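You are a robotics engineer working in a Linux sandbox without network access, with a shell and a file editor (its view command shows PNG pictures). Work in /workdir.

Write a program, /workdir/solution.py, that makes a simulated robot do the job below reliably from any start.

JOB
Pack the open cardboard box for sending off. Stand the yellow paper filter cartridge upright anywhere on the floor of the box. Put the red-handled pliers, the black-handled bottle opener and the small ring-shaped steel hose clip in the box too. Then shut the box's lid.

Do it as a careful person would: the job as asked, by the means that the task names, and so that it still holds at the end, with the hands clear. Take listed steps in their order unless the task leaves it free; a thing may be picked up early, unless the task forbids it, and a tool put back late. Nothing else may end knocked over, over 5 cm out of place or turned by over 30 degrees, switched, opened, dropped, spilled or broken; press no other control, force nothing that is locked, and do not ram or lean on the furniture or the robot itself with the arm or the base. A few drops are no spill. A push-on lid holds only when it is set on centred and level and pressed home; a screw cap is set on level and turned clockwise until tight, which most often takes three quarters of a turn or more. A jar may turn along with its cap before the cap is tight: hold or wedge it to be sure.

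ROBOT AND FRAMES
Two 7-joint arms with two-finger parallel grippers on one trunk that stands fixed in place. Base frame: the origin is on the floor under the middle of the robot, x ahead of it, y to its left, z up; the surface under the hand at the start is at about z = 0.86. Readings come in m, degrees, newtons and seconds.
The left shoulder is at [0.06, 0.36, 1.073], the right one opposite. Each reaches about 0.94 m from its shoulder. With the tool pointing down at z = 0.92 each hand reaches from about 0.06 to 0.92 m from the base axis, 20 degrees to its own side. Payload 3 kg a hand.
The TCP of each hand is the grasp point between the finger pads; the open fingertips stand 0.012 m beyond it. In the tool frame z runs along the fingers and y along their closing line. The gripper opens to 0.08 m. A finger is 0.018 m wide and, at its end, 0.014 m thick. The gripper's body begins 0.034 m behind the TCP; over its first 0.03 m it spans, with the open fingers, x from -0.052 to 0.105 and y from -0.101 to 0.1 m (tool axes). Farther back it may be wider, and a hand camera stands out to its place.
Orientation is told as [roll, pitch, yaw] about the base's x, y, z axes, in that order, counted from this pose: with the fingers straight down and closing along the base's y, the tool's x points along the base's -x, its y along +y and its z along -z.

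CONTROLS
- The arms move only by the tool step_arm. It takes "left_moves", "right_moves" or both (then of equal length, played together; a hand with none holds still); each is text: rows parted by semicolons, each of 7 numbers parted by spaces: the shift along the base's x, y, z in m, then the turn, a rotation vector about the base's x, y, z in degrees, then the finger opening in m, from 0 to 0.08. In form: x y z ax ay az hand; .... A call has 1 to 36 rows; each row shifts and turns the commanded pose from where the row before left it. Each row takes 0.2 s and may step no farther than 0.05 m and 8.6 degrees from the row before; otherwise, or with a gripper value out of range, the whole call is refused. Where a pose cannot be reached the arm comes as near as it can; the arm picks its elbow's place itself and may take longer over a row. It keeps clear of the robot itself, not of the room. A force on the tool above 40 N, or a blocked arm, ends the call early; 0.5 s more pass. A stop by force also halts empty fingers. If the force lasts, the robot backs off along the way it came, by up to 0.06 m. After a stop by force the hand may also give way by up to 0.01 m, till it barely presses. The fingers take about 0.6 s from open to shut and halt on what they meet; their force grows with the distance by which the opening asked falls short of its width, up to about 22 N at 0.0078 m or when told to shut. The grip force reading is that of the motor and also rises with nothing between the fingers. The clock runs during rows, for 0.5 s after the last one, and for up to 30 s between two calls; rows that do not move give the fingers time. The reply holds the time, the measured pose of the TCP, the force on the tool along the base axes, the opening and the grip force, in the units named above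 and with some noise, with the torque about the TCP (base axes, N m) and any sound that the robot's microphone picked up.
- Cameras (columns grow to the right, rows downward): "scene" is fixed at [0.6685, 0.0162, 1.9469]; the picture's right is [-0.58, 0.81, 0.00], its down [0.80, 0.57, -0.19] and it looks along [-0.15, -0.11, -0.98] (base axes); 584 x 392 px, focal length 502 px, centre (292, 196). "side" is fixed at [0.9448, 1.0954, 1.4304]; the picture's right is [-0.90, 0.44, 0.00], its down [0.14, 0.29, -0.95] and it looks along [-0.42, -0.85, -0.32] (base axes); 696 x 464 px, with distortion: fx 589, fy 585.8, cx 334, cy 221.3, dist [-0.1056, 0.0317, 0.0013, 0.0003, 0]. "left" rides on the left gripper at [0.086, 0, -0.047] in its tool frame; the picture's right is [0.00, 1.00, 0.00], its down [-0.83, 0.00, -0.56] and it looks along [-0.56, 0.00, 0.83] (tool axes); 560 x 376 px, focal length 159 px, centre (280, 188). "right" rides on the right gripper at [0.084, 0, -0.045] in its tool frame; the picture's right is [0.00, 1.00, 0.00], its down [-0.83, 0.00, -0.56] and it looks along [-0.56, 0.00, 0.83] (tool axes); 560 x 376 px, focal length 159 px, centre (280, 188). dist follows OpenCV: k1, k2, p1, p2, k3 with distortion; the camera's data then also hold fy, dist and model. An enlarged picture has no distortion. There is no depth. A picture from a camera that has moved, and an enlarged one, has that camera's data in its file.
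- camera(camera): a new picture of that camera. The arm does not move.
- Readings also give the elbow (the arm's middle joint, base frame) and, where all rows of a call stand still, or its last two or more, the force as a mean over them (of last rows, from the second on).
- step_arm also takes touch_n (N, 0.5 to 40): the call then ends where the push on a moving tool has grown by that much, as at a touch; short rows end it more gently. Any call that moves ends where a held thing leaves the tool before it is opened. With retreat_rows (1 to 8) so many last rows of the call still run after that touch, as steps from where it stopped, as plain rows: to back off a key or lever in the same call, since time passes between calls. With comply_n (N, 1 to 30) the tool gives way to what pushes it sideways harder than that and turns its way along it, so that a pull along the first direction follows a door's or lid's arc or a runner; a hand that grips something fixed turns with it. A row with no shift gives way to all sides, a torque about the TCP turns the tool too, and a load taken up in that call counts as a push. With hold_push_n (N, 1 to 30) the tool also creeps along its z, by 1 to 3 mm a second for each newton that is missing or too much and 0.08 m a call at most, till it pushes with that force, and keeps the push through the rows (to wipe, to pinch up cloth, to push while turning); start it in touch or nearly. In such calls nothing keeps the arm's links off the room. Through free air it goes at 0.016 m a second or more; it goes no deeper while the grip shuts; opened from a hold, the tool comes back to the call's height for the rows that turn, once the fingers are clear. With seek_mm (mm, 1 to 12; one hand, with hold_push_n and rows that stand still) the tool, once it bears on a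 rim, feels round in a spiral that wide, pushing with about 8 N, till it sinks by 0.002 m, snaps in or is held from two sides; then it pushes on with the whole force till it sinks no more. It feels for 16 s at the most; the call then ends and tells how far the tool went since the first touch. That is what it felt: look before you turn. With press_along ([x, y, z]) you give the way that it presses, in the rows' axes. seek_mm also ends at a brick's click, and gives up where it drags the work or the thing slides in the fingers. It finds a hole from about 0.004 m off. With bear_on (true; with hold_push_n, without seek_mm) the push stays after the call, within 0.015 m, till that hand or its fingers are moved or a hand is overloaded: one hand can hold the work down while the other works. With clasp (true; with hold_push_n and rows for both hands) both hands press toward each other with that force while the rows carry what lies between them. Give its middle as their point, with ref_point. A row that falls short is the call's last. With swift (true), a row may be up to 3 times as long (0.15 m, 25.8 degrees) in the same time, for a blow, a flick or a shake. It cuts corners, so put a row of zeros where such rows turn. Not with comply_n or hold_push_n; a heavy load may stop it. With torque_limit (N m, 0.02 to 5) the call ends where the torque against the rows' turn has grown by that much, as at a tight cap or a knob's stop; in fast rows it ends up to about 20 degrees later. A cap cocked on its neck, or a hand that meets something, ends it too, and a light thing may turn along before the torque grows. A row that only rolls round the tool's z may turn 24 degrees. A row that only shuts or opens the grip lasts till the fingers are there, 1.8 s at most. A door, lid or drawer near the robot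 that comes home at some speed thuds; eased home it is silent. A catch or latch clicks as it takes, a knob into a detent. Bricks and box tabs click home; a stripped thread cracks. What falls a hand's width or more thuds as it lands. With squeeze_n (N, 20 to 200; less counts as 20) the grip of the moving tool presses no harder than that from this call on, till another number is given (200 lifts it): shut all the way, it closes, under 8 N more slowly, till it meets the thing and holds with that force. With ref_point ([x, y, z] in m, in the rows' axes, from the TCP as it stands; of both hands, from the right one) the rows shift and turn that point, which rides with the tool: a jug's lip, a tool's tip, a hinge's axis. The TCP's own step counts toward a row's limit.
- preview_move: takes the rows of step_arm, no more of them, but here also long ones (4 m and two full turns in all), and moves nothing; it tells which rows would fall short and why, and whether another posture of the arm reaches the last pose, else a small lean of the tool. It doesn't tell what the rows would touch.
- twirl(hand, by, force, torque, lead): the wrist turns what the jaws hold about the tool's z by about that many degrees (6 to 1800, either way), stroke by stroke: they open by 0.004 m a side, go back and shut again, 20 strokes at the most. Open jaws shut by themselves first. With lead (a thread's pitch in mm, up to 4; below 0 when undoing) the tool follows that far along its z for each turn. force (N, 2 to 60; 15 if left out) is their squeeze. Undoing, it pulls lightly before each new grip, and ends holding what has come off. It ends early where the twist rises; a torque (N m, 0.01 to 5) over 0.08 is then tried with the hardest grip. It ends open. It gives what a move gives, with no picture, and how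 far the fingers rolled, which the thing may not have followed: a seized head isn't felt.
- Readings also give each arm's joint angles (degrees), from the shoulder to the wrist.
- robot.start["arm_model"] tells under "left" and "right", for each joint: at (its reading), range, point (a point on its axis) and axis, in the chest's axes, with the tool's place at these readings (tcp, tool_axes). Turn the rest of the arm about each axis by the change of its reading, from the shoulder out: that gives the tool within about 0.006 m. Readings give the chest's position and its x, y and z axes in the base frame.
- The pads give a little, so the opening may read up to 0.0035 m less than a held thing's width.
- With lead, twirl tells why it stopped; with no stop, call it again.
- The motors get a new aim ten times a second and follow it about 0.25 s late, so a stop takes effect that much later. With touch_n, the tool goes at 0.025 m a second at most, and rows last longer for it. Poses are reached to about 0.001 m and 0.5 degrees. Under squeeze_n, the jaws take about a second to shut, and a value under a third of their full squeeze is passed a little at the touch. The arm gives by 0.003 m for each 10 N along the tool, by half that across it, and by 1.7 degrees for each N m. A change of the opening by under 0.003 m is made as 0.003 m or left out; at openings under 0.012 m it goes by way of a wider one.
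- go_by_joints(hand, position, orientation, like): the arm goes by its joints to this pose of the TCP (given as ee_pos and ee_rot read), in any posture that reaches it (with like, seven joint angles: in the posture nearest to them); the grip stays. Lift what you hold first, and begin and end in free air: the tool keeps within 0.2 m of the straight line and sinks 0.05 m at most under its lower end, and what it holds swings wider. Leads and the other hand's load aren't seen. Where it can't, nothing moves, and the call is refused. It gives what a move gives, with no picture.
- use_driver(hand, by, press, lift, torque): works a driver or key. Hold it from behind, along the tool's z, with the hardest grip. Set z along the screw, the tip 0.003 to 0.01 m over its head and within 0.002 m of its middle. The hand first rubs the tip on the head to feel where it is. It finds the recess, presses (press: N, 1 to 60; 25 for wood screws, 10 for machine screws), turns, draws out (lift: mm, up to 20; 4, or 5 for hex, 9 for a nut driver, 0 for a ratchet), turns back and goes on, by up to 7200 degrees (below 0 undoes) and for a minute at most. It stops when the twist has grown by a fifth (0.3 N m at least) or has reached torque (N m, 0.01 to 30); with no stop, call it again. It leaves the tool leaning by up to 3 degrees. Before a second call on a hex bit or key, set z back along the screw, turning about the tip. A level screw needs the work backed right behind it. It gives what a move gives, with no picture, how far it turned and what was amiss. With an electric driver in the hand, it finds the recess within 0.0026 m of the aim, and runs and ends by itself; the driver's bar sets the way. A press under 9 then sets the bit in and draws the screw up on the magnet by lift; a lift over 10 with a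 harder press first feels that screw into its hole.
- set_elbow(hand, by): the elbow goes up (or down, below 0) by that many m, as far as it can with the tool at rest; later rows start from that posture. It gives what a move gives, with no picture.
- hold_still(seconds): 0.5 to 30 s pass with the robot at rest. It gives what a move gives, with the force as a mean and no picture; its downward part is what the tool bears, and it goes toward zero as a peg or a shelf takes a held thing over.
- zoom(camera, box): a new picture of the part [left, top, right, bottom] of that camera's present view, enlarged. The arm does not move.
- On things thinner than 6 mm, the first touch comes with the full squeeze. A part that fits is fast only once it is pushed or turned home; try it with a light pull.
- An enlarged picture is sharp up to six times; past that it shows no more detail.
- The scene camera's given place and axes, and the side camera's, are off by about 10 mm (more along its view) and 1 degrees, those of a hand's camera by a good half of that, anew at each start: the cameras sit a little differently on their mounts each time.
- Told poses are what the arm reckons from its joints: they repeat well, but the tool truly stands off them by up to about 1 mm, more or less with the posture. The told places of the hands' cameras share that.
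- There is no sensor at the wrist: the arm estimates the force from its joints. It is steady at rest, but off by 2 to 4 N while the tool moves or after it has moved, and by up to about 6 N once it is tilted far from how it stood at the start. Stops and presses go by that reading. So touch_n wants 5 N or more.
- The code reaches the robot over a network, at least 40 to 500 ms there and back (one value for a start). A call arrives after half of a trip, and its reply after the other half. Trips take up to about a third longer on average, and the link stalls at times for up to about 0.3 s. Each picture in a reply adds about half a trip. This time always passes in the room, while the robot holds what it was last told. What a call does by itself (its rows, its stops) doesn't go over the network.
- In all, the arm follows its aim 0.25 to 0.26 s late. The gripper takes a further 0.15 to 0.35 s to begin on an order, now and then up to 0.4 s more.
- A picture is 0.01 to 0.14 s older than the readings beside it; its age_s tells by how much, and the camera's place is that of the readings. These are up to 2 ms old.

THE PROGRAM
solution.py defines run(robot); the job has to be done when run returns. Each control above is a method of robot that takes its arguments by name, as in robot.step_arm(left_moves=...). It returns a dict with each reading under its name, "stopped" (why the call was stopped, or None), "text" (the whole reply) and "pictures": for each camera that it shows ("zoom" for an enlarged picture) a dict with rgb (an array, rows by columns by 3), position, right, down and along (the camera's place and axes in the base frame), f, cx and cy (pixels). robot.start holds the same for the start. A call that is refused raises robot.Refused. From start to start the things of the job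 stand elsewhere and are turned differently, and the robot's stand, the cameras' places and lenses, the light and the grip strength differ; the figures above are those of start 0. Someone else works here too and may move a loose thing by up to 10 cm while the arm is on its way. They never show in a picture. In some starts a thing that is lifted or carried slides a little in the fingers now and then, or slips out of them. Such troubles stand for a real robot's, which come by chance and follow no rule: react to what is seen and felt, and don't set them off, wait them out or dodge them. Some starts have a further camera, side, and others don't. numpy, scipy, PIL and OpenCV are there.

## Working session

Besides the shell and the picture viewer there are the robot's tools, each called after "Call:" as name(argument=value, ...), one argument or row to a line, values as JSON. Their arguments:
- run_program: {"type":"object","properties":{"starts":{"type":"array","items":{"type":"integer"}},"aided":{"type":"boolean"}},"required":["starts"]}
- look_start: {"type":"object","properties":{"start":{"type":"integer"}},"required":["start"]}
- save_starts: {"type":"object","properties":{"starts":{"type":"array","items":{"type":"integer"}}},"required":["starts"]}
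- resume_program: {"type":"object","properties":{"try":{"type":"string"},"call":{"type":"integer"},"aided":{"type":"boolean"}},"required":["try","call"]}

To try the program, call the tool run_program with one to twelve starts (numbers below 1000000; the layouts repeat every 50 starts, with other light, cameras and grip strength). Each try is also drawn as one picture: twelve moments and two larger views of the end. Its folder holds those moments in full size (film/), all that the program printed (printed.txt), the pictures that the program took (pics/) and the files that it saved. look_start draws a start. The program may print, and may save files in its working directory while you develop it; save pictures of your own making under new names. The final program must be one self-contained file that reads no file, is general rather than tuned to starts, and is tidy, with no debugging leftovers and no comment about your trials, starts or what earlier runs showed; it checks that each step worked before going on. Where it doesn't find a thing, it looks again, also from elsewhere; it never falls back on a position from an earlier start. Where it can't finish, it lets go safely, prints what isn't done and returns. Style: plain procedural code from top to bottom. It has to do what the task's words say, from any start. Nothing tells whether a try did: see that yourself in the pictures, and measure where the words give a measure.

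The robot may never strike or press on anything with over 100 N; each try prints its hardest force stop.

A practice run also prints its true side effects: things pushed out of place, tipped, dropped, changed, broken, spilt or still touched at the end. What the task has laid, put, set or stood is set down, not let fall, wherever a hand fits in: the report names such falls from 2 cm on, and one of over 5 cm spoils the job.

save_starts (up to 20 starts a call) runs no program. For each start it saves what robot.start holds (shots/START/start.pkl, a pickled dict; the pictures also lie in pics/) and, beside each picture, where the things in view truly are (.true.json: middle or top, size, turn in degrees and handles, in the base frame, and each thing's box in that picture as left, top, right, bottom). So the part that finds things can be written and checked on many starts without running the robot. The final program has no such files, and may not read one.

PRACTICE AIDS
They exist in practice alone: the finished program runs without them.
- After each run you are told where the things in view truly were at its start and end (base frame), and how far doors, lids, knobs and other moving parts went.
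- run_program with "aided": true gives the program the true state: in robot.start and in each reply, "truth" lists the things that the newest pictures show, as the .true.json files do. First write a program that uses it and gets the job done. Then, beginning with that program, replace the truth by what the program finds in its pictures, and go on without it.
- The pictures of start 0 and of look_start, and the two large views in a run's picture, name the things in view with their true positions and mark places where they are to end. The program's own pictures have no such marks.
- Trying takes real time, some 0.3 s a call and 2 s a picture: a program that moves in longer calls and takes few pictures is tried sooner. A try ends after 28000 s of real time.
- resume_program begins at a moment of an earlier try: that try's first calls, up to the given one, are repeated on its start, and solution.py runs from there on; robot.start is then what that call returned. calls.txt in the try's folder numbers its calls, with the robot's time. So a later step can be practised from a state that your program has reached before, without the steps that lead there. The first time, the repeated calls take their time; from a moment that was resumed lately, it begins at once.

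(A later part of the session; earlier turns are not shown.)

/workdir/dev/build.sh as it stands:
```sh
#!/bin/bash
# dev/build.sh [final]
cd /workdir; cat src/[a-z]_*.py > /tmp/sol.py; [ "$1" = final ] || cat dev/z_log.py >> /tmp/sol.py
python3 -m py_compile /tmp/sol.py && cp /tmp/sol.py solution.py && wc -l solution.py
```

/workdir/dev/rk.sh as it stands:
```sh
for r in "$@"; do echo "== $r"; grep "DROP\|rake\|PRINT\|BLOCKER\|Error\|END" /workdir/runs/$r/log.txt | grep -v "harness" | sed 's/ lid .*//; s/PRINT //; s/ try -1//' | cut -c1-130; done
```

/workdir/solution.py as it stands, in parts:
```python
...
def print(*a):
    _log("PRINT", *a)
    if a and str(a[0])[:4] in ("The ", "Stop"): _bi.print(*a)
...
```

Call:
run_program(
  starts=[53,52,64,78],
  aided=true,
)

```text
start 53: the program ran to its end; ended at 597 s after 435 calls; force stops 0; side effects: pliers was let fall 2 cm into its place; picture: runs/039_start53/film.png
truly, at the start (base frame, m): new filter element middle [0.526, 0.067, 0.885], turned -115.0 degrees; cardboard box top [0.527, -0.339, 0.862], turned 149.0 degrees; pliers middle [0.544, 0.389, 0.868], turned 75.0 degrees; bottle opener middle [0.628, 0.289, 0.872], turned -85.0 degrees; hose clip middle [0.619, 0.151, 0.866], turned 108.0 degrees; cardboard box lid middle [0.468, -0.439, 0.977], turned to 130.1 degrees (shut 0.0, open 170.0); cardboard box tuck flap middle [0.45, -0.474, 1.048], turned to 59.0 degrees (shut 0.0, open 100.0); cardboard box front flap middle [0.564, -0.276, 0.89], turned to 0.0 degrees (shut 0.0, open 88.0); cardboard box middle [0.527, -0.339, 0.891], turned 149.0 degrees; long extension bar middle [0.785, 0.104, 0.866], turned -174.0 degrees; breaker bar middle [0.775, 0.096, 0.867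], turned 89.0 degrees; medium extension bar middle [0.795, 0.125, 0.866], turned 163.0 degrees; ratchet middle [0.804, 0.119, 0.871], turned -89.0 degrees; 13 mm socket middle [0.82, 0.17, 0.873], turned -82.0 degrees; 12 mm socket middle [0.821, 0.152, 0.873], turned -65.0 degrees; 11 mm socket middle [0.821, 0.136, 0.873], turned -55.0 degrees
truly, at the end (base frame, m): new filter element middle [0.46, -0.327, 0.887], turned 137.0 degrees; cardboard box top [0.527, -0.339, 0.862], turned 150.0 degrees; pliers middle [0.526, -0.338, 0.87], turned 117.0 degrees; bottle opener middle [0.578, -0.333, 0.876], turned 132.0 degrees; hose clip middle [0.542, -0.369, 0.882], turned -23.0 degrees; cardboard box lid middle [0.526, -0.341, 0.924], turned to -0.0 degrees (shut 0.0, open 170.0)
truly, parts that move: cardboard box lid turns from 0 (shut) to 170 (open) degrees: 130.1 at the start, -0 to 130.3 on the way, -0 at the end; cardboard box tuck flap turns from 0 (shut) to 100 (open) degrees: 59 at the start, 59 to 100 on the way, 100 at the end; cardboard box front flap turns from 0 (shut) to 88 (open) degrees: 0 at the start, 0 to 0 on the way, 0 at the end; ratchet drive square turns from 0 (shut) to 360 (open) degrees: -0 at the start, -0 to -0 on the way, -0 at the end; breaker bar head turns from 0 (shut) to 90 (open) degrees: -0 at the start, -0 to -0 on the way, -0 at the end; bit ratchet drive socket turns from 0 (shut) to 360 (open) degrees: 0 at the start, 0 to 0 on the way, 0 at the end
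The box is packed and shut.

start 52: the program ran to its end; ended at 566 s after 407 calls; force stops 0; side effects: none; picture: runs/039_start52/film.png
truly, at the start (base frame, m): new filter element middle [0.479, 0.069, 0.885], turned 36.0 degrees; cardboard box top [0.576, -0.176, 0.862], turned 94.0 degrees; pliers middle [0.496, 0.298, 0.868], turned -138.0 degrees; bottle opener middle [0.66, 0.134, 0.872], turned 137.0 degrees; hose clip middle [0.668, 0.023, 0.866], turned 94.0 degrees; cardboard box lid middle [0.46, -0.185, 0.977], turned to 130.1 degrees (shut 0.0, open 170.0); cardboard box tuck flap middle [0.422, -0.19, 1.048], turned to 59.0 degrees (shut 0.0, open 100.0); cardboard box middle [0.576, -0.176, 0.891], turned 94.0 degrees; cardboard box front flap middle [0.649, -0.17, 0.89], turned to 0.0 degrees (shut 0.0, open 88.0); breaker bar head middle [0.776, 0.111, 0.866], turned to -0.0 degrees (shut 0.0, open 90.0); parts tray middle [0.75, 0.335, 0.87], turned -94.0 degrees; long extension bar middle [0.785, 0.054, 0.866], turned -174.0 degrees; breaker bar middle [0.775, 0.046, 0.867], turned 89.0 degrees; medium extension bar middle [0.795, 0.075, 0.866], turned 163.0 degrees
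truly, at the end (base frame, m): new filter element middle [0.556, -0.24, 0.887], turned -18.0 degrees; cardboard box top [0.576, -0.176, 0.862], turned 94.0 degrees; pliers middle [0.578, -0.177, 0.87], turned -53.0 degrees; bottle opener middle [0.6, -0.131, 0.876], turned -64.0 degrees; hose clip middle [0.613, -0.141, 0.881], turned 94.0 degrees; cardboard box lid middle [0.574, -0.176, 0.924], turned to -0.0 degrees (shut 0.0, open 170.0)
truly, parts that move: cardboard box lid turns from 0 (shut) to 170 (open) degrees: 130.1 at the start, -0 to 130.8 on the way, -0 at the end; cardboard box tuck flap turns from 0 (shut) to 100 (open) degrees: 59 at the start, 59 to 100 on the way, 100 at the end; cardboard box front flap turns from 0 (shut) to 88 (open) degrees: 0 at the start, 0 to 0 on the way, 0 at the end; breaker bar head turns from 0 (shut) to 90 (open) degrees: -0 at the start, -0 to -0 on the way, -0 at the end; ratchet drive square turns from 0 (shut) to 360 (open) degrees: -0 at the start, -0 to -0 on the way, -0 at the end; ratchet reversing dial turns from -25 (shut) to 25 (open) degrees: 25 at the start, 25 to 25 on the way, 25 at the end; bit ratchet drive socket turns from 0 (shut) to 360 (open) degrees: 0 at the start, 0 to 0 on the way, 0 at the end
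The box is packed and shut.

start 64: the program ran to its end; ended at 563 s after 355 calls; force stops 0; side effects: none; picture: runs/039_start64/film.png
truly, at the start (base frame, m): new filter element middle [0.511, 0.123, 0.885], turned -164.0 degrees; cardboard box top [0.574, -0.283, 0.862], turned -163.0 degrees; pliers middle [0.571, 0.343, 0.868], turned -29.0 degrees; bottle opener middle [0.671, 0.105, 0.872], turned 143.0 degrees; hose clip middle [0.662, -0.027, 0.866], turned 52.0 degrees; cardboard box lid middle [0.608, -0.394, 0.977], turned to 130.1 degrees (shut 0.0, open 170.0); cardboard box tuck flap middle [0.621, -0.431, 1.048], turned to 59.0 degrees (shut 0.0, open 100.0); cardboard box middle [0.574, -0.283, 0.891], turned -163.0 degrees; cardboard box front flap middle [0.552, -0.213, 0.89], turned to 0.0 degrees (shut 0.0, open 88.0)
truly, at the end (base frame, m): new filter element middle [0.64, -0.287, 0.887], turned -94.0 degrees; cardboard box top [0.574, -0.283, 0.862], turned -163.0 degrees; pliers middle [0.576, -0.283, 0.87], turned 49.0 degrees; bottle opener middle [0.532, -0.265, 0.876], turned 38.0 degrees; hose clip middle [0.548, -0.302, 0.882], turned -123.0 degrees; cardboard box lid middle [0.575, -0.285, 0.924], turned to -0.0 degrees (shut 0.0, open 170.0)
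truly, parts that move: cardboard box lid turns from 0 (shut) to 170 (open) degrees: 130.1 at the start, -0 to 130.2 on the way, -0 at the end; cardboard box tuck flap turns from 0 (shut) to 100 (open) degrees: 59 at the start, 59 to 100 on the way, 100 at the end; cardboard box front flap turns from 0 (shut) to 88 (open) degrees: 0 at the start, 0 to 0 on the way, -0 at the end; breaker bar head turns from 0 (shut) to 90 (open) degrees: -0 at the start, -0 to -0 on the way, -0 at the end; ratchet drive square turns from 0 (shut) to 360 (open) degrees: -0 at the start, -0 to -0 on the way, -0 at the end; ratchet reversing dial turns from -25 (shut) to 25 (open) degrees: 25 at the start, 25 to 25 on the way, 25 at the end; bit ratchet drive socket turns from 0 (shut) to 360 (open) degrees: 0 at the start, 0 to 0 on the way, 0 at the end
The box is packed and shut.

start 78: the program ran to its end; ended at 323 s after 252 calls; force stops 0; side effects: none; picture: runs/039_start78/film.png
truly, at the start (base frame, m): new filter element middle [0.416, 0.132, 0.885], turned -94.0 degrees; cardboard box top [0.559, -0.253, 0.862], turned 133.0 degrees; pliers middle [0.456, 0.404, 0.868], turned -163.0 degrees; bottle opener middle [0.578, 0.114, 0.872], turned -97.0 degrees; hose clip middle [0.412, -0.071, 0.866], turned -59.0 degrees; cardboard box lid middle [0.475, -0.333, 0.977], turned to 130.1 degrees (shut 0.0, open 170.0); cardboard box tuck flap middle [0.448, -0.361, 1.048], turned to 59.0 degrees (shut 0.0, open 100.0); cardboard box middle [0.559, -0.253, 0.891], turned 133.0 degrees; cardboard box front flap middle [0.612, -0.203, 0.89], turned to 0.0 degrees (shut 0.0, open 88.0); breaker bar middle [0.725, 0.146, 0.867], turned 89.0 degrees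; breaker bar head middle [0.726, 0.212, 0.866], turned to -0.0 degrees (shut 0.0, open 90.0); long extension bar middle [0.735, 0.154, 0.866], turned -174.0 degrees; ratchet middle [0.754, 0.17, 0.871], turned -89.0 degrees; ratchet drive square middle [0.746, 0.123, 0.87], turned to -0.0 degrees (shut 0.0, open 360.0); medium extension bar middle [0.745, 0.175, 0.866], turned 163.0 degrees; ratchet reversing dial middle [0.761, 0.124, 0.875], turned to 25.0 degrees (shut -25.0, open 25.0)
truly, at the end (base frame, m): new filter element middle [0.499, -0.224, 0.887], turned -169.0 degrees; cardboard box top [0.559, -0.253, 0.862], turned 133.0 degrees; pliers middle [0.573, -0.247, 0.87], turned 104.0 degrees; bottle opener middle [0.611, -0.266, 0.875], turned 112.0 degrees; hose clip middle [0.564, -0.285, 0.88], turned -55.0 degrees; cardboard box lid middle [0.558, -0.254, 0.924], turned to -0.0 degrees (shut 0.0, open 170.0)
truly, parts that move: cardboard box lid turns from 0 (shut) to 170 (open) degrees: 130.1 at the start, -0 to 130.2 on the way, -0 at the end; cardboard box tuck flap turns from 0 (shut) to 100 (open) degrees: 59 at the start, 59 to 100 on the way, 100 at the end; cardboard box front flap turns from 0 (shut) to 88 (open) degrees: 0 at the start, 0 to 0 on the way, 0 at the end; breaker bar head turns from 0 (shut) to 90 (open) degrees: -0 at the start, -0 to -0 on the way, -0 at the end; ratchet drive square turns from 0 (shut) to 360 (open) degrees: -0 at the start, -0 to -0 on the way, -0 at the end; ratchet reversing dial turns from -25 (shut) to 25 (open) degrees: 25 at the start, 25 to 25 on the way, 25 at the end; socket tin lid turns from 0 (shut) to 129 (open) degrees: 129 at the start, 129 to 129 on the way, 129 at the end; bit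 ratchet drive socket turns from 0 (shut) to 360 (open) degrees: 0 at the start, 0 to 0 on the way, 0 at the end
The box is packed and shut.
```

```bash
cd /workdir && bash dev/rk.sh 039_start53 039_start52 039_start64 039_start78; dev/build.sh final && awk 'length>120' solution.py; python3 -m pyflakes solution.py 2>&1 | head; grep -n -i "truth\|open(\|pickle\|imwrite\|imread\|start [0-9]\|trial\|debug\|TODO" solution.py; python3 - <<'E'
import ast,re
s=open('/workdir/solution.py').read(); t=ast.parse(s)
names=[n.name for n in t.body if isinstance(n,(ast.FunctionDef,ast.ClassDef))]
for n in t.body:
    if isinstance(n,ast.Assign):
        names+=[x.id for tg in n.targets for x in ast.walk(tg) if isinstance(x,ast.Name)]
print('unused',[n for n in names if len(re.findall(r'\b'+n+r'\b',s))<2],'dups',[n for n in set(names) if names.count(n)>1])
E
md5sum solution.py; cp solution.py dev/solution_040.py; cp -r src dev/src_040
```

```text
== 039_start53
[72 90s] DROPPED filter now at [  52. -130.  882.] yaw -109 tilt 90
[83 107s] best_rake filter at [  52. -131.  860.] yaw -18 -> ('right', np.float64(15.0), np.float64(-90.0))
[91 121s] rake filter try 0 now at [  53. -220.  882.] yaw 91 tilt 90
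[91 121s] no hand has room to move the filter
[112 148s] the filter slipped out of the fingers
[222 293s] the pliers slipped out of the fingers
[302 390s] the opener slipped out of the fingers
[350 469s] the clip slipped out of the fingers
[432 592s] The box is packed and shut.
[435 597s] END f[64 23 25]/-13/t0 p[6 6 8]/-33/t179 o[-41 -31  14]/-18/t38 c[-28  13  20]/97/t1
== 039_start52
[71 93s] DROPPED filter now at [170. -13. 882.] yaw 3 tilt 90
[81 113s] best_rake filter at [169. -13. 860.] yaw -88 -> ('left', np.float64(28.0), np.float64(-0.0))
[92 136s] rake filter try 0 now at [268. -12. 882.] yaw 1 tilt 90
[92 136s] no hand has room to move the filter
[405 563s] The box is packed and shut.
[407 566s] END f[-62  24  25]/-112/t0 p[ 3 -9  8]/-147/t1 o[ 43 -27  14]/-158/t21 c[ 33 -34  19]/-90/t35
== 039_start64
[72 104s] DROPPED filter now at [ -39. -135.  882.] yaw 99 tilt 90
[82 124s] best_rake filter at [ -39. -135.  860.] yaw -168 -> ('left', np.float64(15.0), np.float64(-90.0))
[92 149s] rake filter try 0 now at [ -40. -224.  882.] yaw -90 tilt 90
[92 149s] no hand has room to move the filter
[352 558s] The box is packed and shut.
[355 563s] END f[-62  23  25]/69/t0 p[ 2 -6  8]/-148/t1 o[ 35 -29  14]/-159/t18 c[27 15 20]/-50/t2
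== 039_start78
[65 77s] NO DROP filter
[249 319s] The box is packed and shut.
[252 323s] END f[62 24 25]/58/t0 p[-1 -7  8]/-29/t1 o[-45 -29  13]/-21/t36 c[-28  13  18]/82/t14
1827 solution.py
python3.13: No module named pyflakes
239:        def gaps(trial):
240:            return np.concatenate([onto_level(remount(a, trial), pairs[:, 0], BENCH)
241:                                   - onto_level(remount(b, trial), pairs[:, 1], BENCH) for a, b, pairs in links])[:, :2]
244:            error = least_squares(lambda trial: np.append(gaps(trial), trial * np.repeat([0.03, 0.02], 3)), error,
597:        trial = dict(box, **dict(zip(steps, values)))
598:        return dict(trial, lid=abs(trial['lid']), flap=FLAP_TUCKED - abs(FLAP_TUCKED - abs(trial['flap'])))
600:    values, score = polish(lambda trial: -outline_fit(views, changed(trial)), [box[key] for key in steps],
645:    trials = [dict(box, lid=lid) for lid in range(0, 170, 3)]
646:    return refine_box(pics, max(trials, key=lambda trial: outline_fit(views, trial)), ('lid', 'flap'))
987:    spot, fit = polish(lambda trial: effort(trial) + tightness(trial), first, [0.003, 0.002, 2, 0.001, 1], 200)
unused [] dups []
17cda728977eb6f138ed9ada7e63491e  solution.py
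```

Call:
run_program(
  starts=[200,205,210,215,220,225,230,235,240,245],
)

```text
start 200: the program ran to its end; ended at 334 s after 236 calls; force stops 0; side effects: none; picture: runs/040_start200/film.png
truly, at the start (base frame, m): new filter element middle [0.644, 0.205, 0.885], turned 33.0 degrees; cardboard box top [0.551, -0.223, 0.862], turned -143.0 degrees; pliers middle [0.481, 0.268, 0.868], turned -67.0 degrees; bottle opener middle [0.522, 0.124, 0.872], turned -12.0 degrees; hose clip middle [0.473, -0.053, 0.866], turned -69.0 degrees; cardboard box lid middle [0.621, -0.316, 0.977], turned to 130.1 degrees (shut 0.0, open 170.0); cardboard box tuck flap middle [0.646, -0.345, 1.048], turned to 59.0 degrees (shut 0.0, open 100.0); cardboard box middle [0.551, -0.223, 0.891], turned -143.0 degrees; cardboard box front flap middle [0.507, -0.165, 0.89], turned to 0.0 degrees (shut 0.0, open 88.0); breaker bar head middle [0.726, 0.162, 0.866], turned to -0.0 degrees (shut 0.0, open 90.0); long extension bar middle [0.735, 0.104, 0.866], turned -174.0 degrees; breaker bar middle [0.725, 0.096, 0.867], turned 89.0 degrees; medium extension bar middle [0.745, 0.125, 0.866], turned 163.0 degrees; ratchet middle [0.754, 0.12, 0.871], turned -89.0 degrees; 13 mm socket middle [0.77, 0.171, 0.873], turned -82.0 degrees; 12 mm socket middle [0.771, 0.153, 0.873], turned -65.0 degrees
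truly, at the end (base frame, m): new filter element middle [0.516, -0.28, 0.887], turned -76.0 degrees; pliers middle [0.546, -0.207, 0.87], turned -174.0 degrees; bottle opener middle [0.561, -0.176, 0.876], turned -166.0 degrees; hose clip middle [0.579, -0.217, 0.876], turned -106.0 degrees; cardboard box lid middle [0.552, -0.224, 0.924], turned to -0.0 degrees (shut 0.0, open 170.0)
truly, parts that move: cardboard box lid turns from 0 (shut) to 170 (open) degrees: 130.1 at the start, -0 to 130.2 on the way, -0 at the end; cardboard box tuck flap turns from 0 (shut) to 100 (open) degrees: 59 at the start, 59 to 100 on the way, 100 at the end; cardboard box front flap turns from 0 (shut) to 88 (open) degrees: 0 at the start, 0 to 0 on the way, -0 at the end; breaker bar head turns from 0 (shut) to 90 (open) degrees: -0 at the start, -0 to -0 on the way, -0 at the end; ratchet drive square turns from 0 (shut) to 360 (open) degrees: -0 at the start, -0 to -0 on the way, -0 at the end; ratchet reversing dial turns from -25 (shut) to 25 (open) degrees: 25 at the start, 25 to 25 on the way, 25 at the end; bit ratchet drive socket turns from 0 (shut) to 360 (open) degrees: 0 at the start, 0 to 0 on the way, 0 at the end
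The box is packed and shut.

start 205: the program ran to its end; ended at 367 s after 247 calls; force stops 0; side effects: none; picture: runs/040_start205/film.png
truly, at the start (base frame, m): new filter element middle [0.459, -0.083, 0.885], turned 56.0 degrees; cardboard box top [0.593, -0.3, 0.862], turned -104.0 degrees; pliers middle [0.542, 0.471, 0.868], turned -35.0 degrees; bottle opener middle [0.529, 0.088, 0.872], turned -79.0 degrees; hose clip middle [0.668, -0.104, 0.866], turned 73.0 degrees; cardboard box lid middle [0.706, -0.328, 0.977], turned to 130.1 degrees (shut 0.0, open 170.0); cardboard box front flap middle [0.522, -0.282, 0.89], turned to 0.0 degrees (shut 0.0, open 88.0); cardboard box tuck flap middle [0.744, -0.336, 1.048], turned to 59.0 degrees (shut 0.0, open 100.0); cardboard box middle [0.593, -0.3, 0.891], turned -104.0 degrees; breaker bar middle [0.775, 0.096, 0.867], turned 89.0 degrees; breaker bar head middle [0.776, 0.162, 0.866], turned to -0.0 degrees (shut 0.0, open 90.0); long extension bar middle [0.785, 0.104, 0.866], turned -174.0 degrees; medium extension bar middle [0.795, 0.125, 0.866], turned 163.0 degrees; ratchet middle [0.804, 0.12, 0.871], turned -89.0 degrees; ratchet reversing dial middle [0.811, 0.074, 0.875], turned to 25.0 degrees (shut -25.0, open 25.0)
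truly, at the end (base frame, m): new filter element middle [0.6, -0.363, 0.887], turned -43.0 degrees; cardboard box top [0.593, -0.3, 0.862], turned -104.0 degrees; pliers middle [0.58, -0.291, 0.87], turned -134.0 degrees; bottle opener middle [0.575, -0.252, 0.875], turned -128.0 degrees; hose clip middle [0.611, -0.281, 0.878], turned 178.0 degrees; cardboard box lid middle [0.595, -0.301, 0.924], turned to -0.0 degrees (shut 0.0, open 170.0)
truly, parts that move: cardboard box lid turns from 0 (shut) to 170 (open) degrees: 130.1 at the start, -0 to 130.2 on the way, -0 at the end; cardboard box front flap turns from 0 (shut) to 88 (open) degrees: 0 at the start, 0 to 0 on the way, 0 at the end; cardboard box tuck flap turns from 0 (shut) to 100 (open) degrees: 59 at the start, 59 to 100 on the way, 100 at the end; breaker bar head turns from 0 (shut) to 90 (open) degrees: -0 at the start, -0 to -0 on the way, -0 at the end; ratchet reversing dial turns from -25 (shut) to 25 (open) degrees: 25 at the start, 25 to 25 on the way, 25 at the end; ratchet drive square turns from 0 (shut) to 360 (open) degrees: -0 at the start, -0 to -0 on the way, -0 at the end; bit ratchet drive socket turns from 0 (shut) to 360 (open) degrees: 0 at the start, 0 to 0 on the way, 0 at the end
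The box is packed and shut.

start 210: the program ran to its end; ended at 388 s after 226 calls; force stops 0; side effects: none; picture: runs/040_start210/film.png
truly, at the start (base frame, m): new filter element middle [0.577, 0.11, 0.885], turned -143.0 degrees; cardboard box top [0.609, -0.143, 0.862], turned -179.0 degrees; pliers middle [0.508, 0.317, 0.868], turned 83.0 degrees; bottle opener middle [0.691, 0.092, 0.872], turned 99.0 degrees; hose clip middle [0.471, 0.032, 0.866], turned -88.0 degrees; cardboard box lid middle [0.611, -0.259, 0.977], turned to 130.1 degrees (shut 0.0, open 170.0); cardboard box tuck flap middle [0.613, -0.298, 1.048], turned to 59.0 degrees (shut 0.0, open 100.0); breaker bar head middle [0.776, 0.112, 0.866], turned to -0.0 degrees (shut 0.0, open 90.0); parts tray middle [0.75, 0.335, 0.87], turned -94.0 degrees; cardboard box front flap middle [0.608, -0.07, 0.89], turned to 0.0 degrees (shut 0.0, open 88.0); long extension bar middle [0.785, 0.054, 0.866], turned -174.0 degrees; 13 mm socket middle [0.82, 0.121, 0.873], turned -82.0 degrees; medium extension bar middle [0.795, 0.075, 0.866], turned 163.0 degrees; breaker bar middle [0.775, 0.046, 0.867], turned 89.0 degrees; 12 mm socket middle [0.821, 0.103, 0.873], turned -65.0 degrees; ratchet middle [0.804, 0.07, 0.871], turned -89.0 degrees
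truly, at the end (base frame, m): new filter element middle [0.549, -0.164, 0.887], turned -160.0 degrees; cardboard box top [0.609, -0.143, 0.862], turned -179.0 degrees; pliers middle [0.61, -0.129, 0.87], turned 152.0 degrees; bottle opener middle [0.65, -0.113, 0.875], turned 161.0 degrees; hose clip middle [0.64, -0.161, 0.878], turned 47.0 degrees; cardboard box lid middle [0.609, -0.145, 0.924], turned to -0.0 degrees (shut 0.0, open 170.0)
truly, parts that move: cardboard box lid turns from 0 (shut) to 170 (open) degrees: 130.1 at the start, -0 to 130.3 on the way, -0 at the end; cardboard box tuck flap turns from 0 (shut) to 100 (open) degrees: 59 at the start, 59 to 100 on the way, 100 at the end; breaker bar head turns from 0 (shut) to 90 (open) degrees: -0 at the start, -0 to -0 on the way, -0 at the end; cardboard box front flap turns from 0 (shut) to 88 (open) degrees: 0 at the start, 0 to 0 on the way, -0 at the end; ratchet drive square turns from 0 (shut) to 360 (open) degrees: -0 at the start, -0 to -0 on the way, -0 at the end; ratchet reversing dial turns from -25 (shut) to 25 (open) degrees: 25 at the start, 25 to 25 on the way, 25 at the end; bit ratchet drive socket turns from 0 (shut) to 360 (open) degrees: 0 at the start, 0 to 0 on the way, 0 at the end
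The box is packed and shut.

start 215: the program ran to its end; ended at 437 s after 269 calls; force stops 0; side effects: none; picture: runs/040_start215/film.png
truly, at the start (base frame, m): new filter element middle [0.467, 0.088, 0.885], turned -109.0 degrees; cardboard box top [0.553, -0.156, 0.862], turned 107.0 degrees; pliers middle [0.539, 0.386, 0.868], turned -91.0 degrees; bottle opener middle [0.588, 0.223, 0.872], turned 44.0 degrees; hose clip middle [0.64, 0.079, 0.866], turned -115.0 degrees; cardboard box lid middle [0.442, -0.191, 0.977], turned to 130.1 degrees (shut 0.0, open 170.0); cardboard box tuck flap middle [0.406, -0.204, 1.048], turned to 59.0 degrees (shut 0.0, open 100.0); breaker bar head middle [0.776, 0.161, 0.866], turned to -0.0 degrees (shut 0.0, open 90.0); cardboard box middle [0.553, -0.156, 0.891], turned 107.0 degrees; cardboard box front flap middle [0.623, -0.134, 0.89], turned to 0.0 degrees (shut 0.0, open 88.0); long extension bar middle [0.785, 0.104, 0.866], turned -174.0 degrees; breaker bar middle [0.775, 0.096, 0.867], turned 89.0 degrees; medium extension bar middle [0.795, 0.125, 0.866], turned 163.0 degrees; ratchet middle [0.804, 0.119, 0.871], turned -89.0 degrees; 13 mm socket middle [0.82, 0.17, 0.873], turned -82.0 degrees; parts tray middle [0.75, 0.385, 0.87], turned -94.0 degrees
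truly, at the end (base frame, m): new filter element middle [0.547, -0.222, 0.887], turned -155.0 degrees; pliers middle [0.554, -0.156, 0.87], turned -40.0 degrees; bottle opener middle [0.569, -0.118, 0.883], turned -62.0 degrees; hose clip middle [0.534, -0.133, 0.882], turned 109.0 degrees; cardboard box lid middle [0.551, -0.157, 0.924], turned to -0.0 degrees (shut 0.0, open 170.0)
truly, parts that move: cardboard box lid turns from 0 (shut) to 170 (open) degrees: 130.1 at the start, -0 to 130.2 on the way, -0 at the end; cardboard box tuck flap turns from 0 (shut) to 100 (open) degrees: 59 at the start, 59 to 100 on the way, 100 at the end; breaker bar head turns from 0 (shut) to 90 (open) degrees: -0 at the start, -0 to -0 on the way, -0 at the end; cardboard box front flap turns from 0 (shut) to 88 (open) degrees: 0 at the start, 0 to 0 on the way, 0 at the end; ratchet drive square turns from 0 (shut) to 360 (open) degrees: -0 at the start, -0 to -0 on the way, -0 at the end; ratchet reversing dial turns from -25 (shut) to 25 (open) degrees: 25 at the start, 25 to 25 on the way, 25 at the end; bit ratchet drive socket turns from 0 (shut) to 360 (open) degrees: 0 at the start, 0 to 0 on the way, 0 at the end
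the opener slipped out of the fingers
The box is packed and shut.

start 220: the program ran to its end; ended at 329 s after 227 calls; force stops 0; side effects: none; picture: runs/040_start220/film.png
truly, at the start (base frame, m): new filter element middle [0.445, 0.124, 0.885], turned -150.0 degrees; cardboard box top [0.583, -0.252, 0.862], turned -139.0 degrees; pliers middle [0.502, 0.398, 0.868], turned -119.0 degrees; bottle opener middle [0.558, 0.216, 0.872], turned -111.0 degrees; hose clip middle [0.517, -0.018, 0.866], turned 160.0 degrees; cardboard box lid middle [0.66, -0.339, 0.977], turned to 130.1 degrees (shut 0.0, open 170.0); cardboard box tuck flap middle [0.687, -0.367, 1.048], turned to 59.0 degrees (shut 0.0, open 100.0); cardboard box front flap middle [0.535, -0.197, 0.89], turned to 0.0 degrees (shut 0.0, open 88.0); cardboard box middle [0.583, -0.252, 0.891], turned -139.0 degrees; breaker bar middle [0.725, 0.146, 0.867], turned 89.0 degrees; ratchet drive square middle [0.746, 0.123, 0.87], turned to -0.0 degrees (shut 0.0, open 360.0); long extension bar middle [0.735, 0.154, 0.866], turned -174.0 degrees; ratchet middle [0.754, 0.17, 0.871], turned -89.0 degrees; short extension bar middle [0.743, 0.093, 0.867], turned 4.0 degrees; medium extension bar middle [0.745, 0.175, 0.866], turned 163.0 degrees; socket tin lid middle [0.813, 0.15, 0.896], turned to 129.0 degrees (shut 0.0, open 129.0)
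truly, at the end (base frame, m): new filter element middle [0.642, -0.228, 0.887], turned 66.0 degrees; cardboard box top [0.582, -0.252, 0.862], turned -139.0 degrees; pliers middle [0.584, -0.243, 0.87], turned 71.0 degrees; bottle opener middle [0.535, -0.254, 0.877], turned 66.0 degrees; hose clip middle [0.573, -0.283, 0.88], turned 53.0 degrees; cardboard box lid middle [0.584, -0.253, 0.924], turned to -0.0 degrees (shut 0.0, open 170.0)
truly, parts that move: cardboard box lid turns from 0 (shut) to 170 (open) degrees: 130.1 at the start, -0 to 130.2 on the way, -0 at the end; cardboard box tuck flap turns from 0 (shut) to 100 (open) degrees: 59 at the start, 59 to 100 on the way, 100 at the end; cardboard box front flap turns from 0 (shut) to 88 (open) degrees: 0 at the start, 0 to 0 on the way, -0 at the end; ratchet drive square turns from 0 (shut) to 360 (open) degrees: -0 at the start, -0 to -0 on the way, -0 at the end; socket tin lid turns from 0 (shut) to 129 (open) degrees: 129 at the start, 129 to 129 on the way, 129 at the end; breaker bar head turns from 0 (shut) to 90 (open) degrees: -0 at the start, -0 to -0 on the way, -0 at the end; ratchet reversing dial turns from -25 (shut) to 25 (open) degrees: 25 at the start, 25 to 25 on the way, 25 at the end; bit ratchet drive socket turns from 0 (shut) to 360 (open) degrees: 0 at the start, 0 to 0 on the way, 0 at the end
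The box is packed and shut.

start 225: the program ran to its end; ended at 351 s after 235 calls; force stops 0; side effects: none; picture: runs/040_start225/film.png
truly, at the start (base frame, m): new filter element middle [0.666, 0.091, 0.885], turned -17.0 degrees; cardboard box top [0.678, -0.109, 0.862], turned -163.0 degrees; pliers middle [0.509, 0.319, 0.868], turned 99.0 degrees; bottle opener middle [0.666, 0.322, 0.872], turned 71.0 degrees; hose clip middle [0.742, 0.133, 0.866], turned 169.0 degrees; cardboard box lid middle [0.713, -0.22, 0.977], turned to 130.1 degrees (shut 0.0, open 170.0); cardboard box tuck flap middle [0.726, -0.256, 1.048], turned to 59.0 degrees (shut 0.0, open 100.0); cardboard box middle [0.678, -0.109, 0.891], turned -163.0 degrees; cardboard box front flap middle [0.656, -0.039, 0.89], turned to 0.0 degrees (shut 0.0, open 88.0); bit ratchet middle [0.889, -0.135, 0.867], turned -6.0 degrees
truly, at the end (base frame, m): new filter element middle [0.743, -0.111, 0.887], turned -32.0 degrees; cardboard box top [0.678, -0.109, 0.862], turned -163.0 degrees; pliers middle [0.679, -0.104, 0.87], turned 52.0 degrees; bottle opener middle [0.631, -0.09, 0.876], turned 38.0 degrees; hose clip middle [0.647, -0.121, 0.878], turned 168.0 degrees; cardboard box lid middle [0.679, -0.111, 0.924], turned to -0.0 degrees (shut 0.0, open 170.0)
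truly, parts that move: cardboard box lid turns from 0 (shut) to 170 (open) degrees: 130.1 at the start, -0 to 130.2 on the way, -0 at the end; cardboard box tuck flap turns from 0 (shut) to 100 (open) degrees: 59 at the start, 59 to 100 on the way, 100 at the end; cardboard box front flap turns from 0 (shut) to 88 (open) degrees: 0 at the start, 0 to 0 on the way, -0 at the end; breaker bar head turns from 0 (shut) to 90 (open) degrees: -0 at the start, -0 to -0 on the way, -0 at the end; ratchet drive square turns from 0 (shut) to 360 (open) degrees: -0 at the start, -0 to -0 on the way, -0 at the end; bit ratchet drive socket turns from 0 (shut) to 360 (open) degrees: 0 at the start, 0 to 0 on the way, 0 at the end
The box is packed and shut.

start 230: the program ran to its end; ended at 497 s after 381 calls; force stops 0; side effects: none; picture: runs/040_start230/film.png
truly, at the start (base frame, m): new filter element middle [0.548, 0.107, 0.885], turned -166.0 degrees; cardboard box top [0.55, -0.3, 0.862], turned 36.0 degrees; pliers middle [0.658, 0.268, 0.868], turned -168.0 degrees; bottle opener middle [0.579, 0.483, 0.872], turned -46.0 degrees; hose clip middle [0.455, -0.003, 0.866], turned -31.0 degrees; cardboard box lid middle [0.481, -0.206, 0.977], turned to 130.1 degrees (shut 0.0, open 170.0); cardboard box tuck flap middle [0.457, -0.176, 1.048], turned to 59.0 degrees (shut 0.0, open 100.0); cardboard box front flap middle [0.593, -0.359, 0.89], turned to 0.0 degrees (shut 0.0, open 88.0); cardboard box middle [0.55, -0.3, 0.891], turned 36.0 degrees; breaker bar middle [0.775, 0.146, 0.867], turned 89.0 degrees; long extension bar middle [0.785, 0.154, 0.866], turned -174.0 degrees; medium extension bar middle [0.795, 0.175, 0.866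], turned 163.0 degrees; ratchet middle [0.804, 0.17, 0.871], turned -89.0 degrees; socket tin middle [0.798, 0.15, 0.869], turned -90.0 degrees; short extension bar middle [0.793, 0.093, 0.867], turned 4.0 degrees; 12 mm socket middle [0.821, 0.203, 0.873], turned -65.0 degrees
truly, at the end (base frame, m): new filter element middle [0.485, -0.317, 0.887], turned 54.0 degrees; pliers middle [0.563, -0.307, 0.87], turned -113.0 degrees; bottle opener middle [0.598, -0.297, 0.878], turned -120.0 degrees; hose clip middle [0.563, -0.268, 0.878], turned -179.0 degrees; cardboard box lid middle [0.548, -0.298, 0.924], turned to -0.0 degrees (shut 0.0, open 170.0); cardboard box tuck flap middle [0.586, -0.352, 0.905], turned to 100.0 degrees (shut 0.0, open 100.0)
truly, parts that move: cardboard box lid turns from 0 (shut) to 170 (open) degrees: 130.1 at the start, -0 to 130.2 on the way, -0 at the end; cardboard box tuck flap turns from 0 (shut) to 100 (open) degrees: 59 at the start, 59 to 100 on the way, 100 at the end; cardboard box front flap turns from 0 (shut) to 88 (open) degrees: 0 at the start, 0 to 0 on the way, 0 at the end; socket tin lid turns from 0 (shut) to 129 (open) degrees: 129 at the start, 129 to 129 on the way, 129 at the end; ratchet drive square turns from 0 (shut) to 360 (open) degrees: -0 at the start, -0 to -0 on the way, -0 at the end; breaker bar head turns from 0 (shut) to 90 (open) degrees: -0 at the start, -0 to -0 on the way, -0 at the end; bit ratchet drive socket turns from 0 (shut) to 360 (open) degrees: 0 at the start, 0 to 0 on the way, 0 at the end; tool case lid turns from 0 (shut) to 105 (open) degrees: -0 at the start, -0 to -0 on the way, -0 at the end
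the filter slipped out of the fingers
the pliers slipped out of the fingers
the pliers slipped out of the fingers
the pliers slipped out of the fingers
The box is packed and shut.

start 235: the program ran to its end; ended at 416 s after 250 calls; force stops 0; side effects: none; picture: runs/040_start235/film.png
truly, at the start (base frame, m): new filter element middle [0.622, 0.223, 0.885], turned 100.0 degrees; cardboard box top [0.59, -0.156, 0.862], turned -48.0 degrees; pliers middle [0.483, 0.509, 0.868], turned -92.0 degrees; bottle opener middle [0.648, 0.395, 0.872], turned -101.0 degrees; hose clip middle [0.674, 0.091, 0.866], turned 167.0 degrees; cardboard box lid middle [0.677, -0.078, 0.977], turned to 130.1 degrees (shut 0.0, open 170.0); cardboard box tuck flap middle [0.704, -0.051, 1.048], turned to 59.0 degrees (shut 0.0, open 100.0); cardboard box middle [0.59, -0.156, 0.891], turned -48.0 degrees; cardboard box front flap middle [0.535, -0.205, 0.89], turned to 0.0 degrees (shut 0.0, open 88.0); bit ratchet middle [0.839, -0.085, 0.867], turned -6.0 degrees; bit ratchet drive socket middle [0.885, -0.09, 0.878], turned to 0.0 degrees (shut 0.0, open 360.0); parts tray middle [0.75, 0.435, 0.87], turned -94.0 degrees; bit rail middle [0.92, -0.235, 0.866], turned -98.0 degrees; short extension bar middle [0.793, 0.093, 0.867], turned 4.0 degrees; long extension bar middle [0.785, 0.154, 0.866], turned -174.0 degrees; stubby extension bar middle [0.804, 0.088, 0.867], turned 102.0 degrees
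truly, at the end (base frame, m): new filter element middle [0.566, -0.091, 0.887], turned 55.0 degrees; cardboard box top [0.592, -0.153, 0.862], turned -47.0 degrees; pliers middle [0.596, -0.148, 0.87], turned 159.0 degrees; bottle opener middle [0.579, -0.2, 0.872], turned 146.0 degrees; hose clip middle [0.599, -0.174, 0.879], turned -99.0 degrees; cardboard box lid middle [0.593, -0.152, 0.924], turned to -0.0 degrees (shut 0.0, open 170.0)
truly, parts that move: cardboard box lid turns from 0 (shut) to 170 (open) degrees: 130.1 at the start, -0 to 130.2 on the way, -0 at the end; cardboard box tuck flap turns from 0 (shut) to 100 (open) degrees: 59 at the start, 59 to 100 on the way, 97 at the end; cardboard box front flap turns from 0 (shut) to 88 (open) degrees: 0 at the start, 0 to 0 on the way, -0 at the end; bit ratchet drive socket turns from 0 (shut) to 360 (open) degrees: 0 at the start, 0 to 0 on the way, 0 at the end; ratchet drive square turns from 0 (shut) to 360 (open) degrees: -0 at the start, -0 to -0 on the way, -0 at the end; breaker bar head turns from 0 (shut) to 90 (open) degrees: -0 at the start, -0 to -0 on the way, -0 at the end; torque tester spindle turns from 0 (shut) to 12 (open) degrees: 0 at the start, 0 to 0 on the way, 0 at the end
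The box is packed and shut.

start 240: the program ran to its end; ended at 488 s after 358 calls; force stops 0; side effects: none; picture: runs/040_start240/film.png
truly, at the start (base frame, m): new filter element middle [0.46, 0.049, 0.885], turned -76.0 degrees; cardboard box top [0.572, -0.193, 0.862], turned -129.0 degrees; pliers middle [0.554, 0.468, 0.868], turned -109.0 degrees; bottle opener middle [0.534, 0.241, 0.872], turned 163.0 degrees; hose clip middle [0.67, 0.202, 0.866], turned -173.0 degrees; cardboard box lid middle [0.663, -0.266, 0.977], turned to 130.1 degrees (shut 0.0, open 170.0); cardboard box tuck flap middle [0.694, -0.288, 1.048], turned to 59.0 degrees (shut 0.0, open 100.0); cardboard box middle [0.572, -0.193, 0.891], turned -129.0 degrees; cardboard box front flap middle [0.515, -0.147, 0.89], turned to 0.0 degrees (shut 0.0, open 88.0); breaker bar head middle [0.776, 0.211, 0.866], turned to -0.0 degrees (shut 0.0, open 90.0); parts tray middle [0.75, 0.435, 0.87], turned -94.0 degrees; long extension bar middle [0.785, 0.154, 0.866], turned -174.0 degrees; 13 mm socket middle [0.82, 0.22, 0.873], turned -82.0 degrees
truly, at the end (base frame, m): new filter element middle [0.628, -0.158, 0.887], turned 100.0 degrees; cardboard box top [0.572, -0.193, 0.862], turned -129.0 degrees; pliers middle [0.56, -0.188, 0.87], turned 83.0 degrees; bottle opener middle [0.527, -0.207, 0.876], turned 71.0 degrees; hose clip middle [0.562, -0.211, 0.883], turned -110.0 degrees; cardboard box lid middle [0.574, -0.194, 0.924], turned to -0.0 degrees (shut 0.0, open 170.0)
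truly, parts that move: cardboard box lid turns from 0 (shut) to 170 (open) degrees: 130.1 at the start, -0 to 130.2 on the way, -0 at the end; cardboard box tuck flap turns from 0 (shut) to 100 (open) degrees: 59 at the start, 59 to 100 on the way, 100 at the end; cardboard box front flap turns from 0 (shut) to 88 (open) degrees: 0 at the start, 0 to 0 on the way, 0 at the end; breaker bar head turns from 0 (shut) to 90 (open) degrees: -0 at the start, -0 to -0 on the way, -0 at the end; ratchet drive square turns from 0 (shut) to 360 (open) degrees: -0 at the start, -0 to -0 on the way, -0 at the end; ratchet reversing dial turns from -25 (shut) to 25 (open) degrees: 25 at the start, 25 to 25 on the way, 25 at the end; bit ratchet drive socket turns from 0 (shut) to 360 (open) degrees: 0 at the start, 0 to 0 on the way, 0 at the end
the filter slipped out of the fingers
the filter slipped out of the fingers
the filter slipped out of the fingers
the pliers slipped out of the fingers
the clip slipped out of the fingers
The box is packed and shut.

start 245: the program ran to its end; ended at 333 s after 227 calls; force stops 0; side effects: none; picture: runs/040_start245/film.png
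truly, at the start (base frame, m): new filter element middle [0.4, 0.001, 0.885], turned -19.0 degrees; cardboard box top [0.513, -0.218, 0.862], turned -83.0 degrees; pliers middle [0.503, 0.377, 0.868], turned 111.0 degrees; bottle opener middle [0.447, 0.194, 0.872], turned 178.0 degrees; hose clip middle [0.558, -0.026, 0.866], turned 92.0 degrees; cardboard box lid middle [0.628, -0.204, 0.977], turned to 130.1 degrees (shut 0.0, open 170.0); cardboard box tuck flap middle [0.667, -0.197, 1.048], turned to 59.0 degrees (shut 0.0, open 100.0); cardboard box front flap middle [0.44, -0.227, 0.89], turned to 0.0 degrees (shut 0.0, open 88.0); cardboard box middle [0.513, -0.218, 0.891], turned -83.0 degrees; parts tray middle [0.7, 0.335, 0.87], turned -94.0 degrees; 13 mm socket middle [0.77, 0.12, 0.873], turned -82.0 degrees; 12 mm socket middle [0.771, 0.102, 0.873], turned -65.0 degrees; medium extension bar middle [0.745, 0.075, 0.866], turned 163.0 degrees; long extension bar middle [0.735, 0.054, 0.866], turned -174.0 degrees; 11 mm socket middle [0.771, 0.086, 0.873], turned -55.0 degrees; ratchet middle [0.754, 0.069, 0.871], turned -89.0 degrees
truly, at the end (base frame, m): new filter element middle [0.527, -0.156, 0.887], turned -108.0 degrees; cardboard box top [0.513, -0.218, 0.862], turned -83.0 degrees; pliers middle [0.51, -0.217, 0.87], turned 129.0 degrees; bottle opener middle [0.486, -0.26, 0.876], turned 118.0 degrees; hose clip middle [0.522, -0.234, 0.882], turned -156.0 degrees; cardboard box lid middle [0.515, -0.218, 0.924], turned to -0.0 degrees (shut 0.0, open 170.0)
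truly, parts that move: cardboard box lid turns from 0 (shut) to 170 (open) degrees: 130.1 at the start, -0 to 130.2 on the way, -0 at the end; cardboard box tuck flap turns from 0 (shut) to 100 (open) degrees: 59 at the start, 59 to 100 on the way, 100 at the end; cardboard box front flap turns from 0 (shut) to 88 (open) degrees: 0 at the start, 0 to 0 on the way, -0 at the end; ratchet drive square turns from 0 (shut) to 360 (open) degrees: -0 at the start, -0 to -0 on the way, -0 at the end; breaker bar head turns from 0 (shut) to 90 (open) degrees: -0 at the start, -0 to -0 on the way, -0 at the end; bit ratchet drive socket turns from 0 (shut) to 360 (open) degrees: 0 at the start, 0 to 0 on the way, 0 at the end
The box is packed and shut.
```

```bash
cd /workdir && ls runs/040_start240 runs/040_start240/film; python3 - <<'E'
import numpy as np, cv2, glob
R={200:((.551,-.223,-143),[(.516,-.28,.887),(.546,-.207,.87),(.561,-.176,.876),(.579,-.217,.876)]),
205:((.593,-.3,-104),[(.6,-.363,.887),(.58,-.291,.87),(.575,-.252,.875),(.611,-.281,.878)]),
210:((.609,-.143,-179),[(.549,-.164,.887),(.61,-.129,.87),(.65,-.113,.875),(.64,-.161,.878)]),
215:((.553,-.156,107),[(.547,-.222,.887),(.554,-.156,.87),(.569,-.118,.883),(.534,-.133,.882)]),
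220:((.582,-.252,-139),[(.642,-.228,.887),(.584,-.243,.87),(.535,-.254,.877),(.573,-.283,.88)]),
225:((.678,-.109,-163),[(.743,-.111,.887),(.679,-.104,.87),(.631,-.09,.876),(.647,-.121,.878)]),
230:((.55,-.3,36),[(.485,-.317,.887),(.563,-.307,.87),(.598,-.297,.878),(.563,-.268,.878)]),
235:((.592,-.153,-47),[(.566,-.091,.887),(.596,-.148,.87),(.579,-.2,.872),(.599,-.174,.879)]),
240:((.572,-.193,-129),[(.628,-.158,.887),(.56,-.188,.87),(.527,-.207,.876),(.562,-.211,.883)]),
245:((.513,-.218,-83),[(.527,-.156,.887),(.51,-.217,.87),(.486,-.26,.876),(.522,-.234,.882)])}
for s,((x,y,a),T) in R.items():
    c,n=np.cos(np.radians(a)),np.sin(np.radians(a))
    print(s,[(round(1e3*((p[0]-x)*c+(p[1]-y)*n)),round(1e3*(-(p[0]-x)*n+(p[1]-y)*c)),round(1e3*(p[2]-.862))) for p in T])
ims=[]
for s in R:
    im=cv2.imread(f'runs/040_start{s}/film.png')[400:600,960:1280].copy(); cv2.putText(im,str(s),(250,20),0,.6,(0,255,255),2); ims.append(im)
ims+= [ims[0]*0]*2
cv2.imwrite('dev/ends_040.png',np.vstack([np.hstack(ims[i:i+4]) for i in (0,4,8)]))
E
```

```text
runs/040_start240:
calls.txt
film
film.png
pics
printed.txt
solution.py

runs/040_start240/film:
00_0s.png
01_27s.png
02_58s.png
03_81s.png
04_108s.png
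05_139s.png
06_165s.png
07_215s.png
08_276s.png
09_341s.png
10_405s.png
11_488s.png
200 [(62, 24, 25), (-6, -16, 8), (-36, -32, 14), (-26, 12, 14)]
205 [(59, 22, 25), (-6, -15, 8), (-42, -29, 13), (-23, 13, 16)]
210 [(60, 20, 25), (-1, -14, 8), (-42, -29, 13), (-31, 19, 16)]
215 [(-61, 25, 25), (0, -1, 8), (32, -26, 21), (28, 11, 20)]
220 [(-61, 21, 25), (-7, -5, 8), (37, -29, 15), (27, 17, 18)]
225 [(-62, 21, 25), (-2, -4, 8), (39, -32, 14), (33, 2, 16)]
230 [(-63, 24, 25), (6, -13, 8), (41, -26, 16), (29, 18, 16)]
235 [(-63, 23, 25), (-1, 6, 8), (26, -42, 10), (20, -9, 17)]
240 [(-62, 21, 25), (4, -12, 8), (39, -26, 14), (20, 4, 21)]
245 [(-60, 21, 25), (-1, -3, 8), (38, -32, 14), (17, 7, 20)]
```

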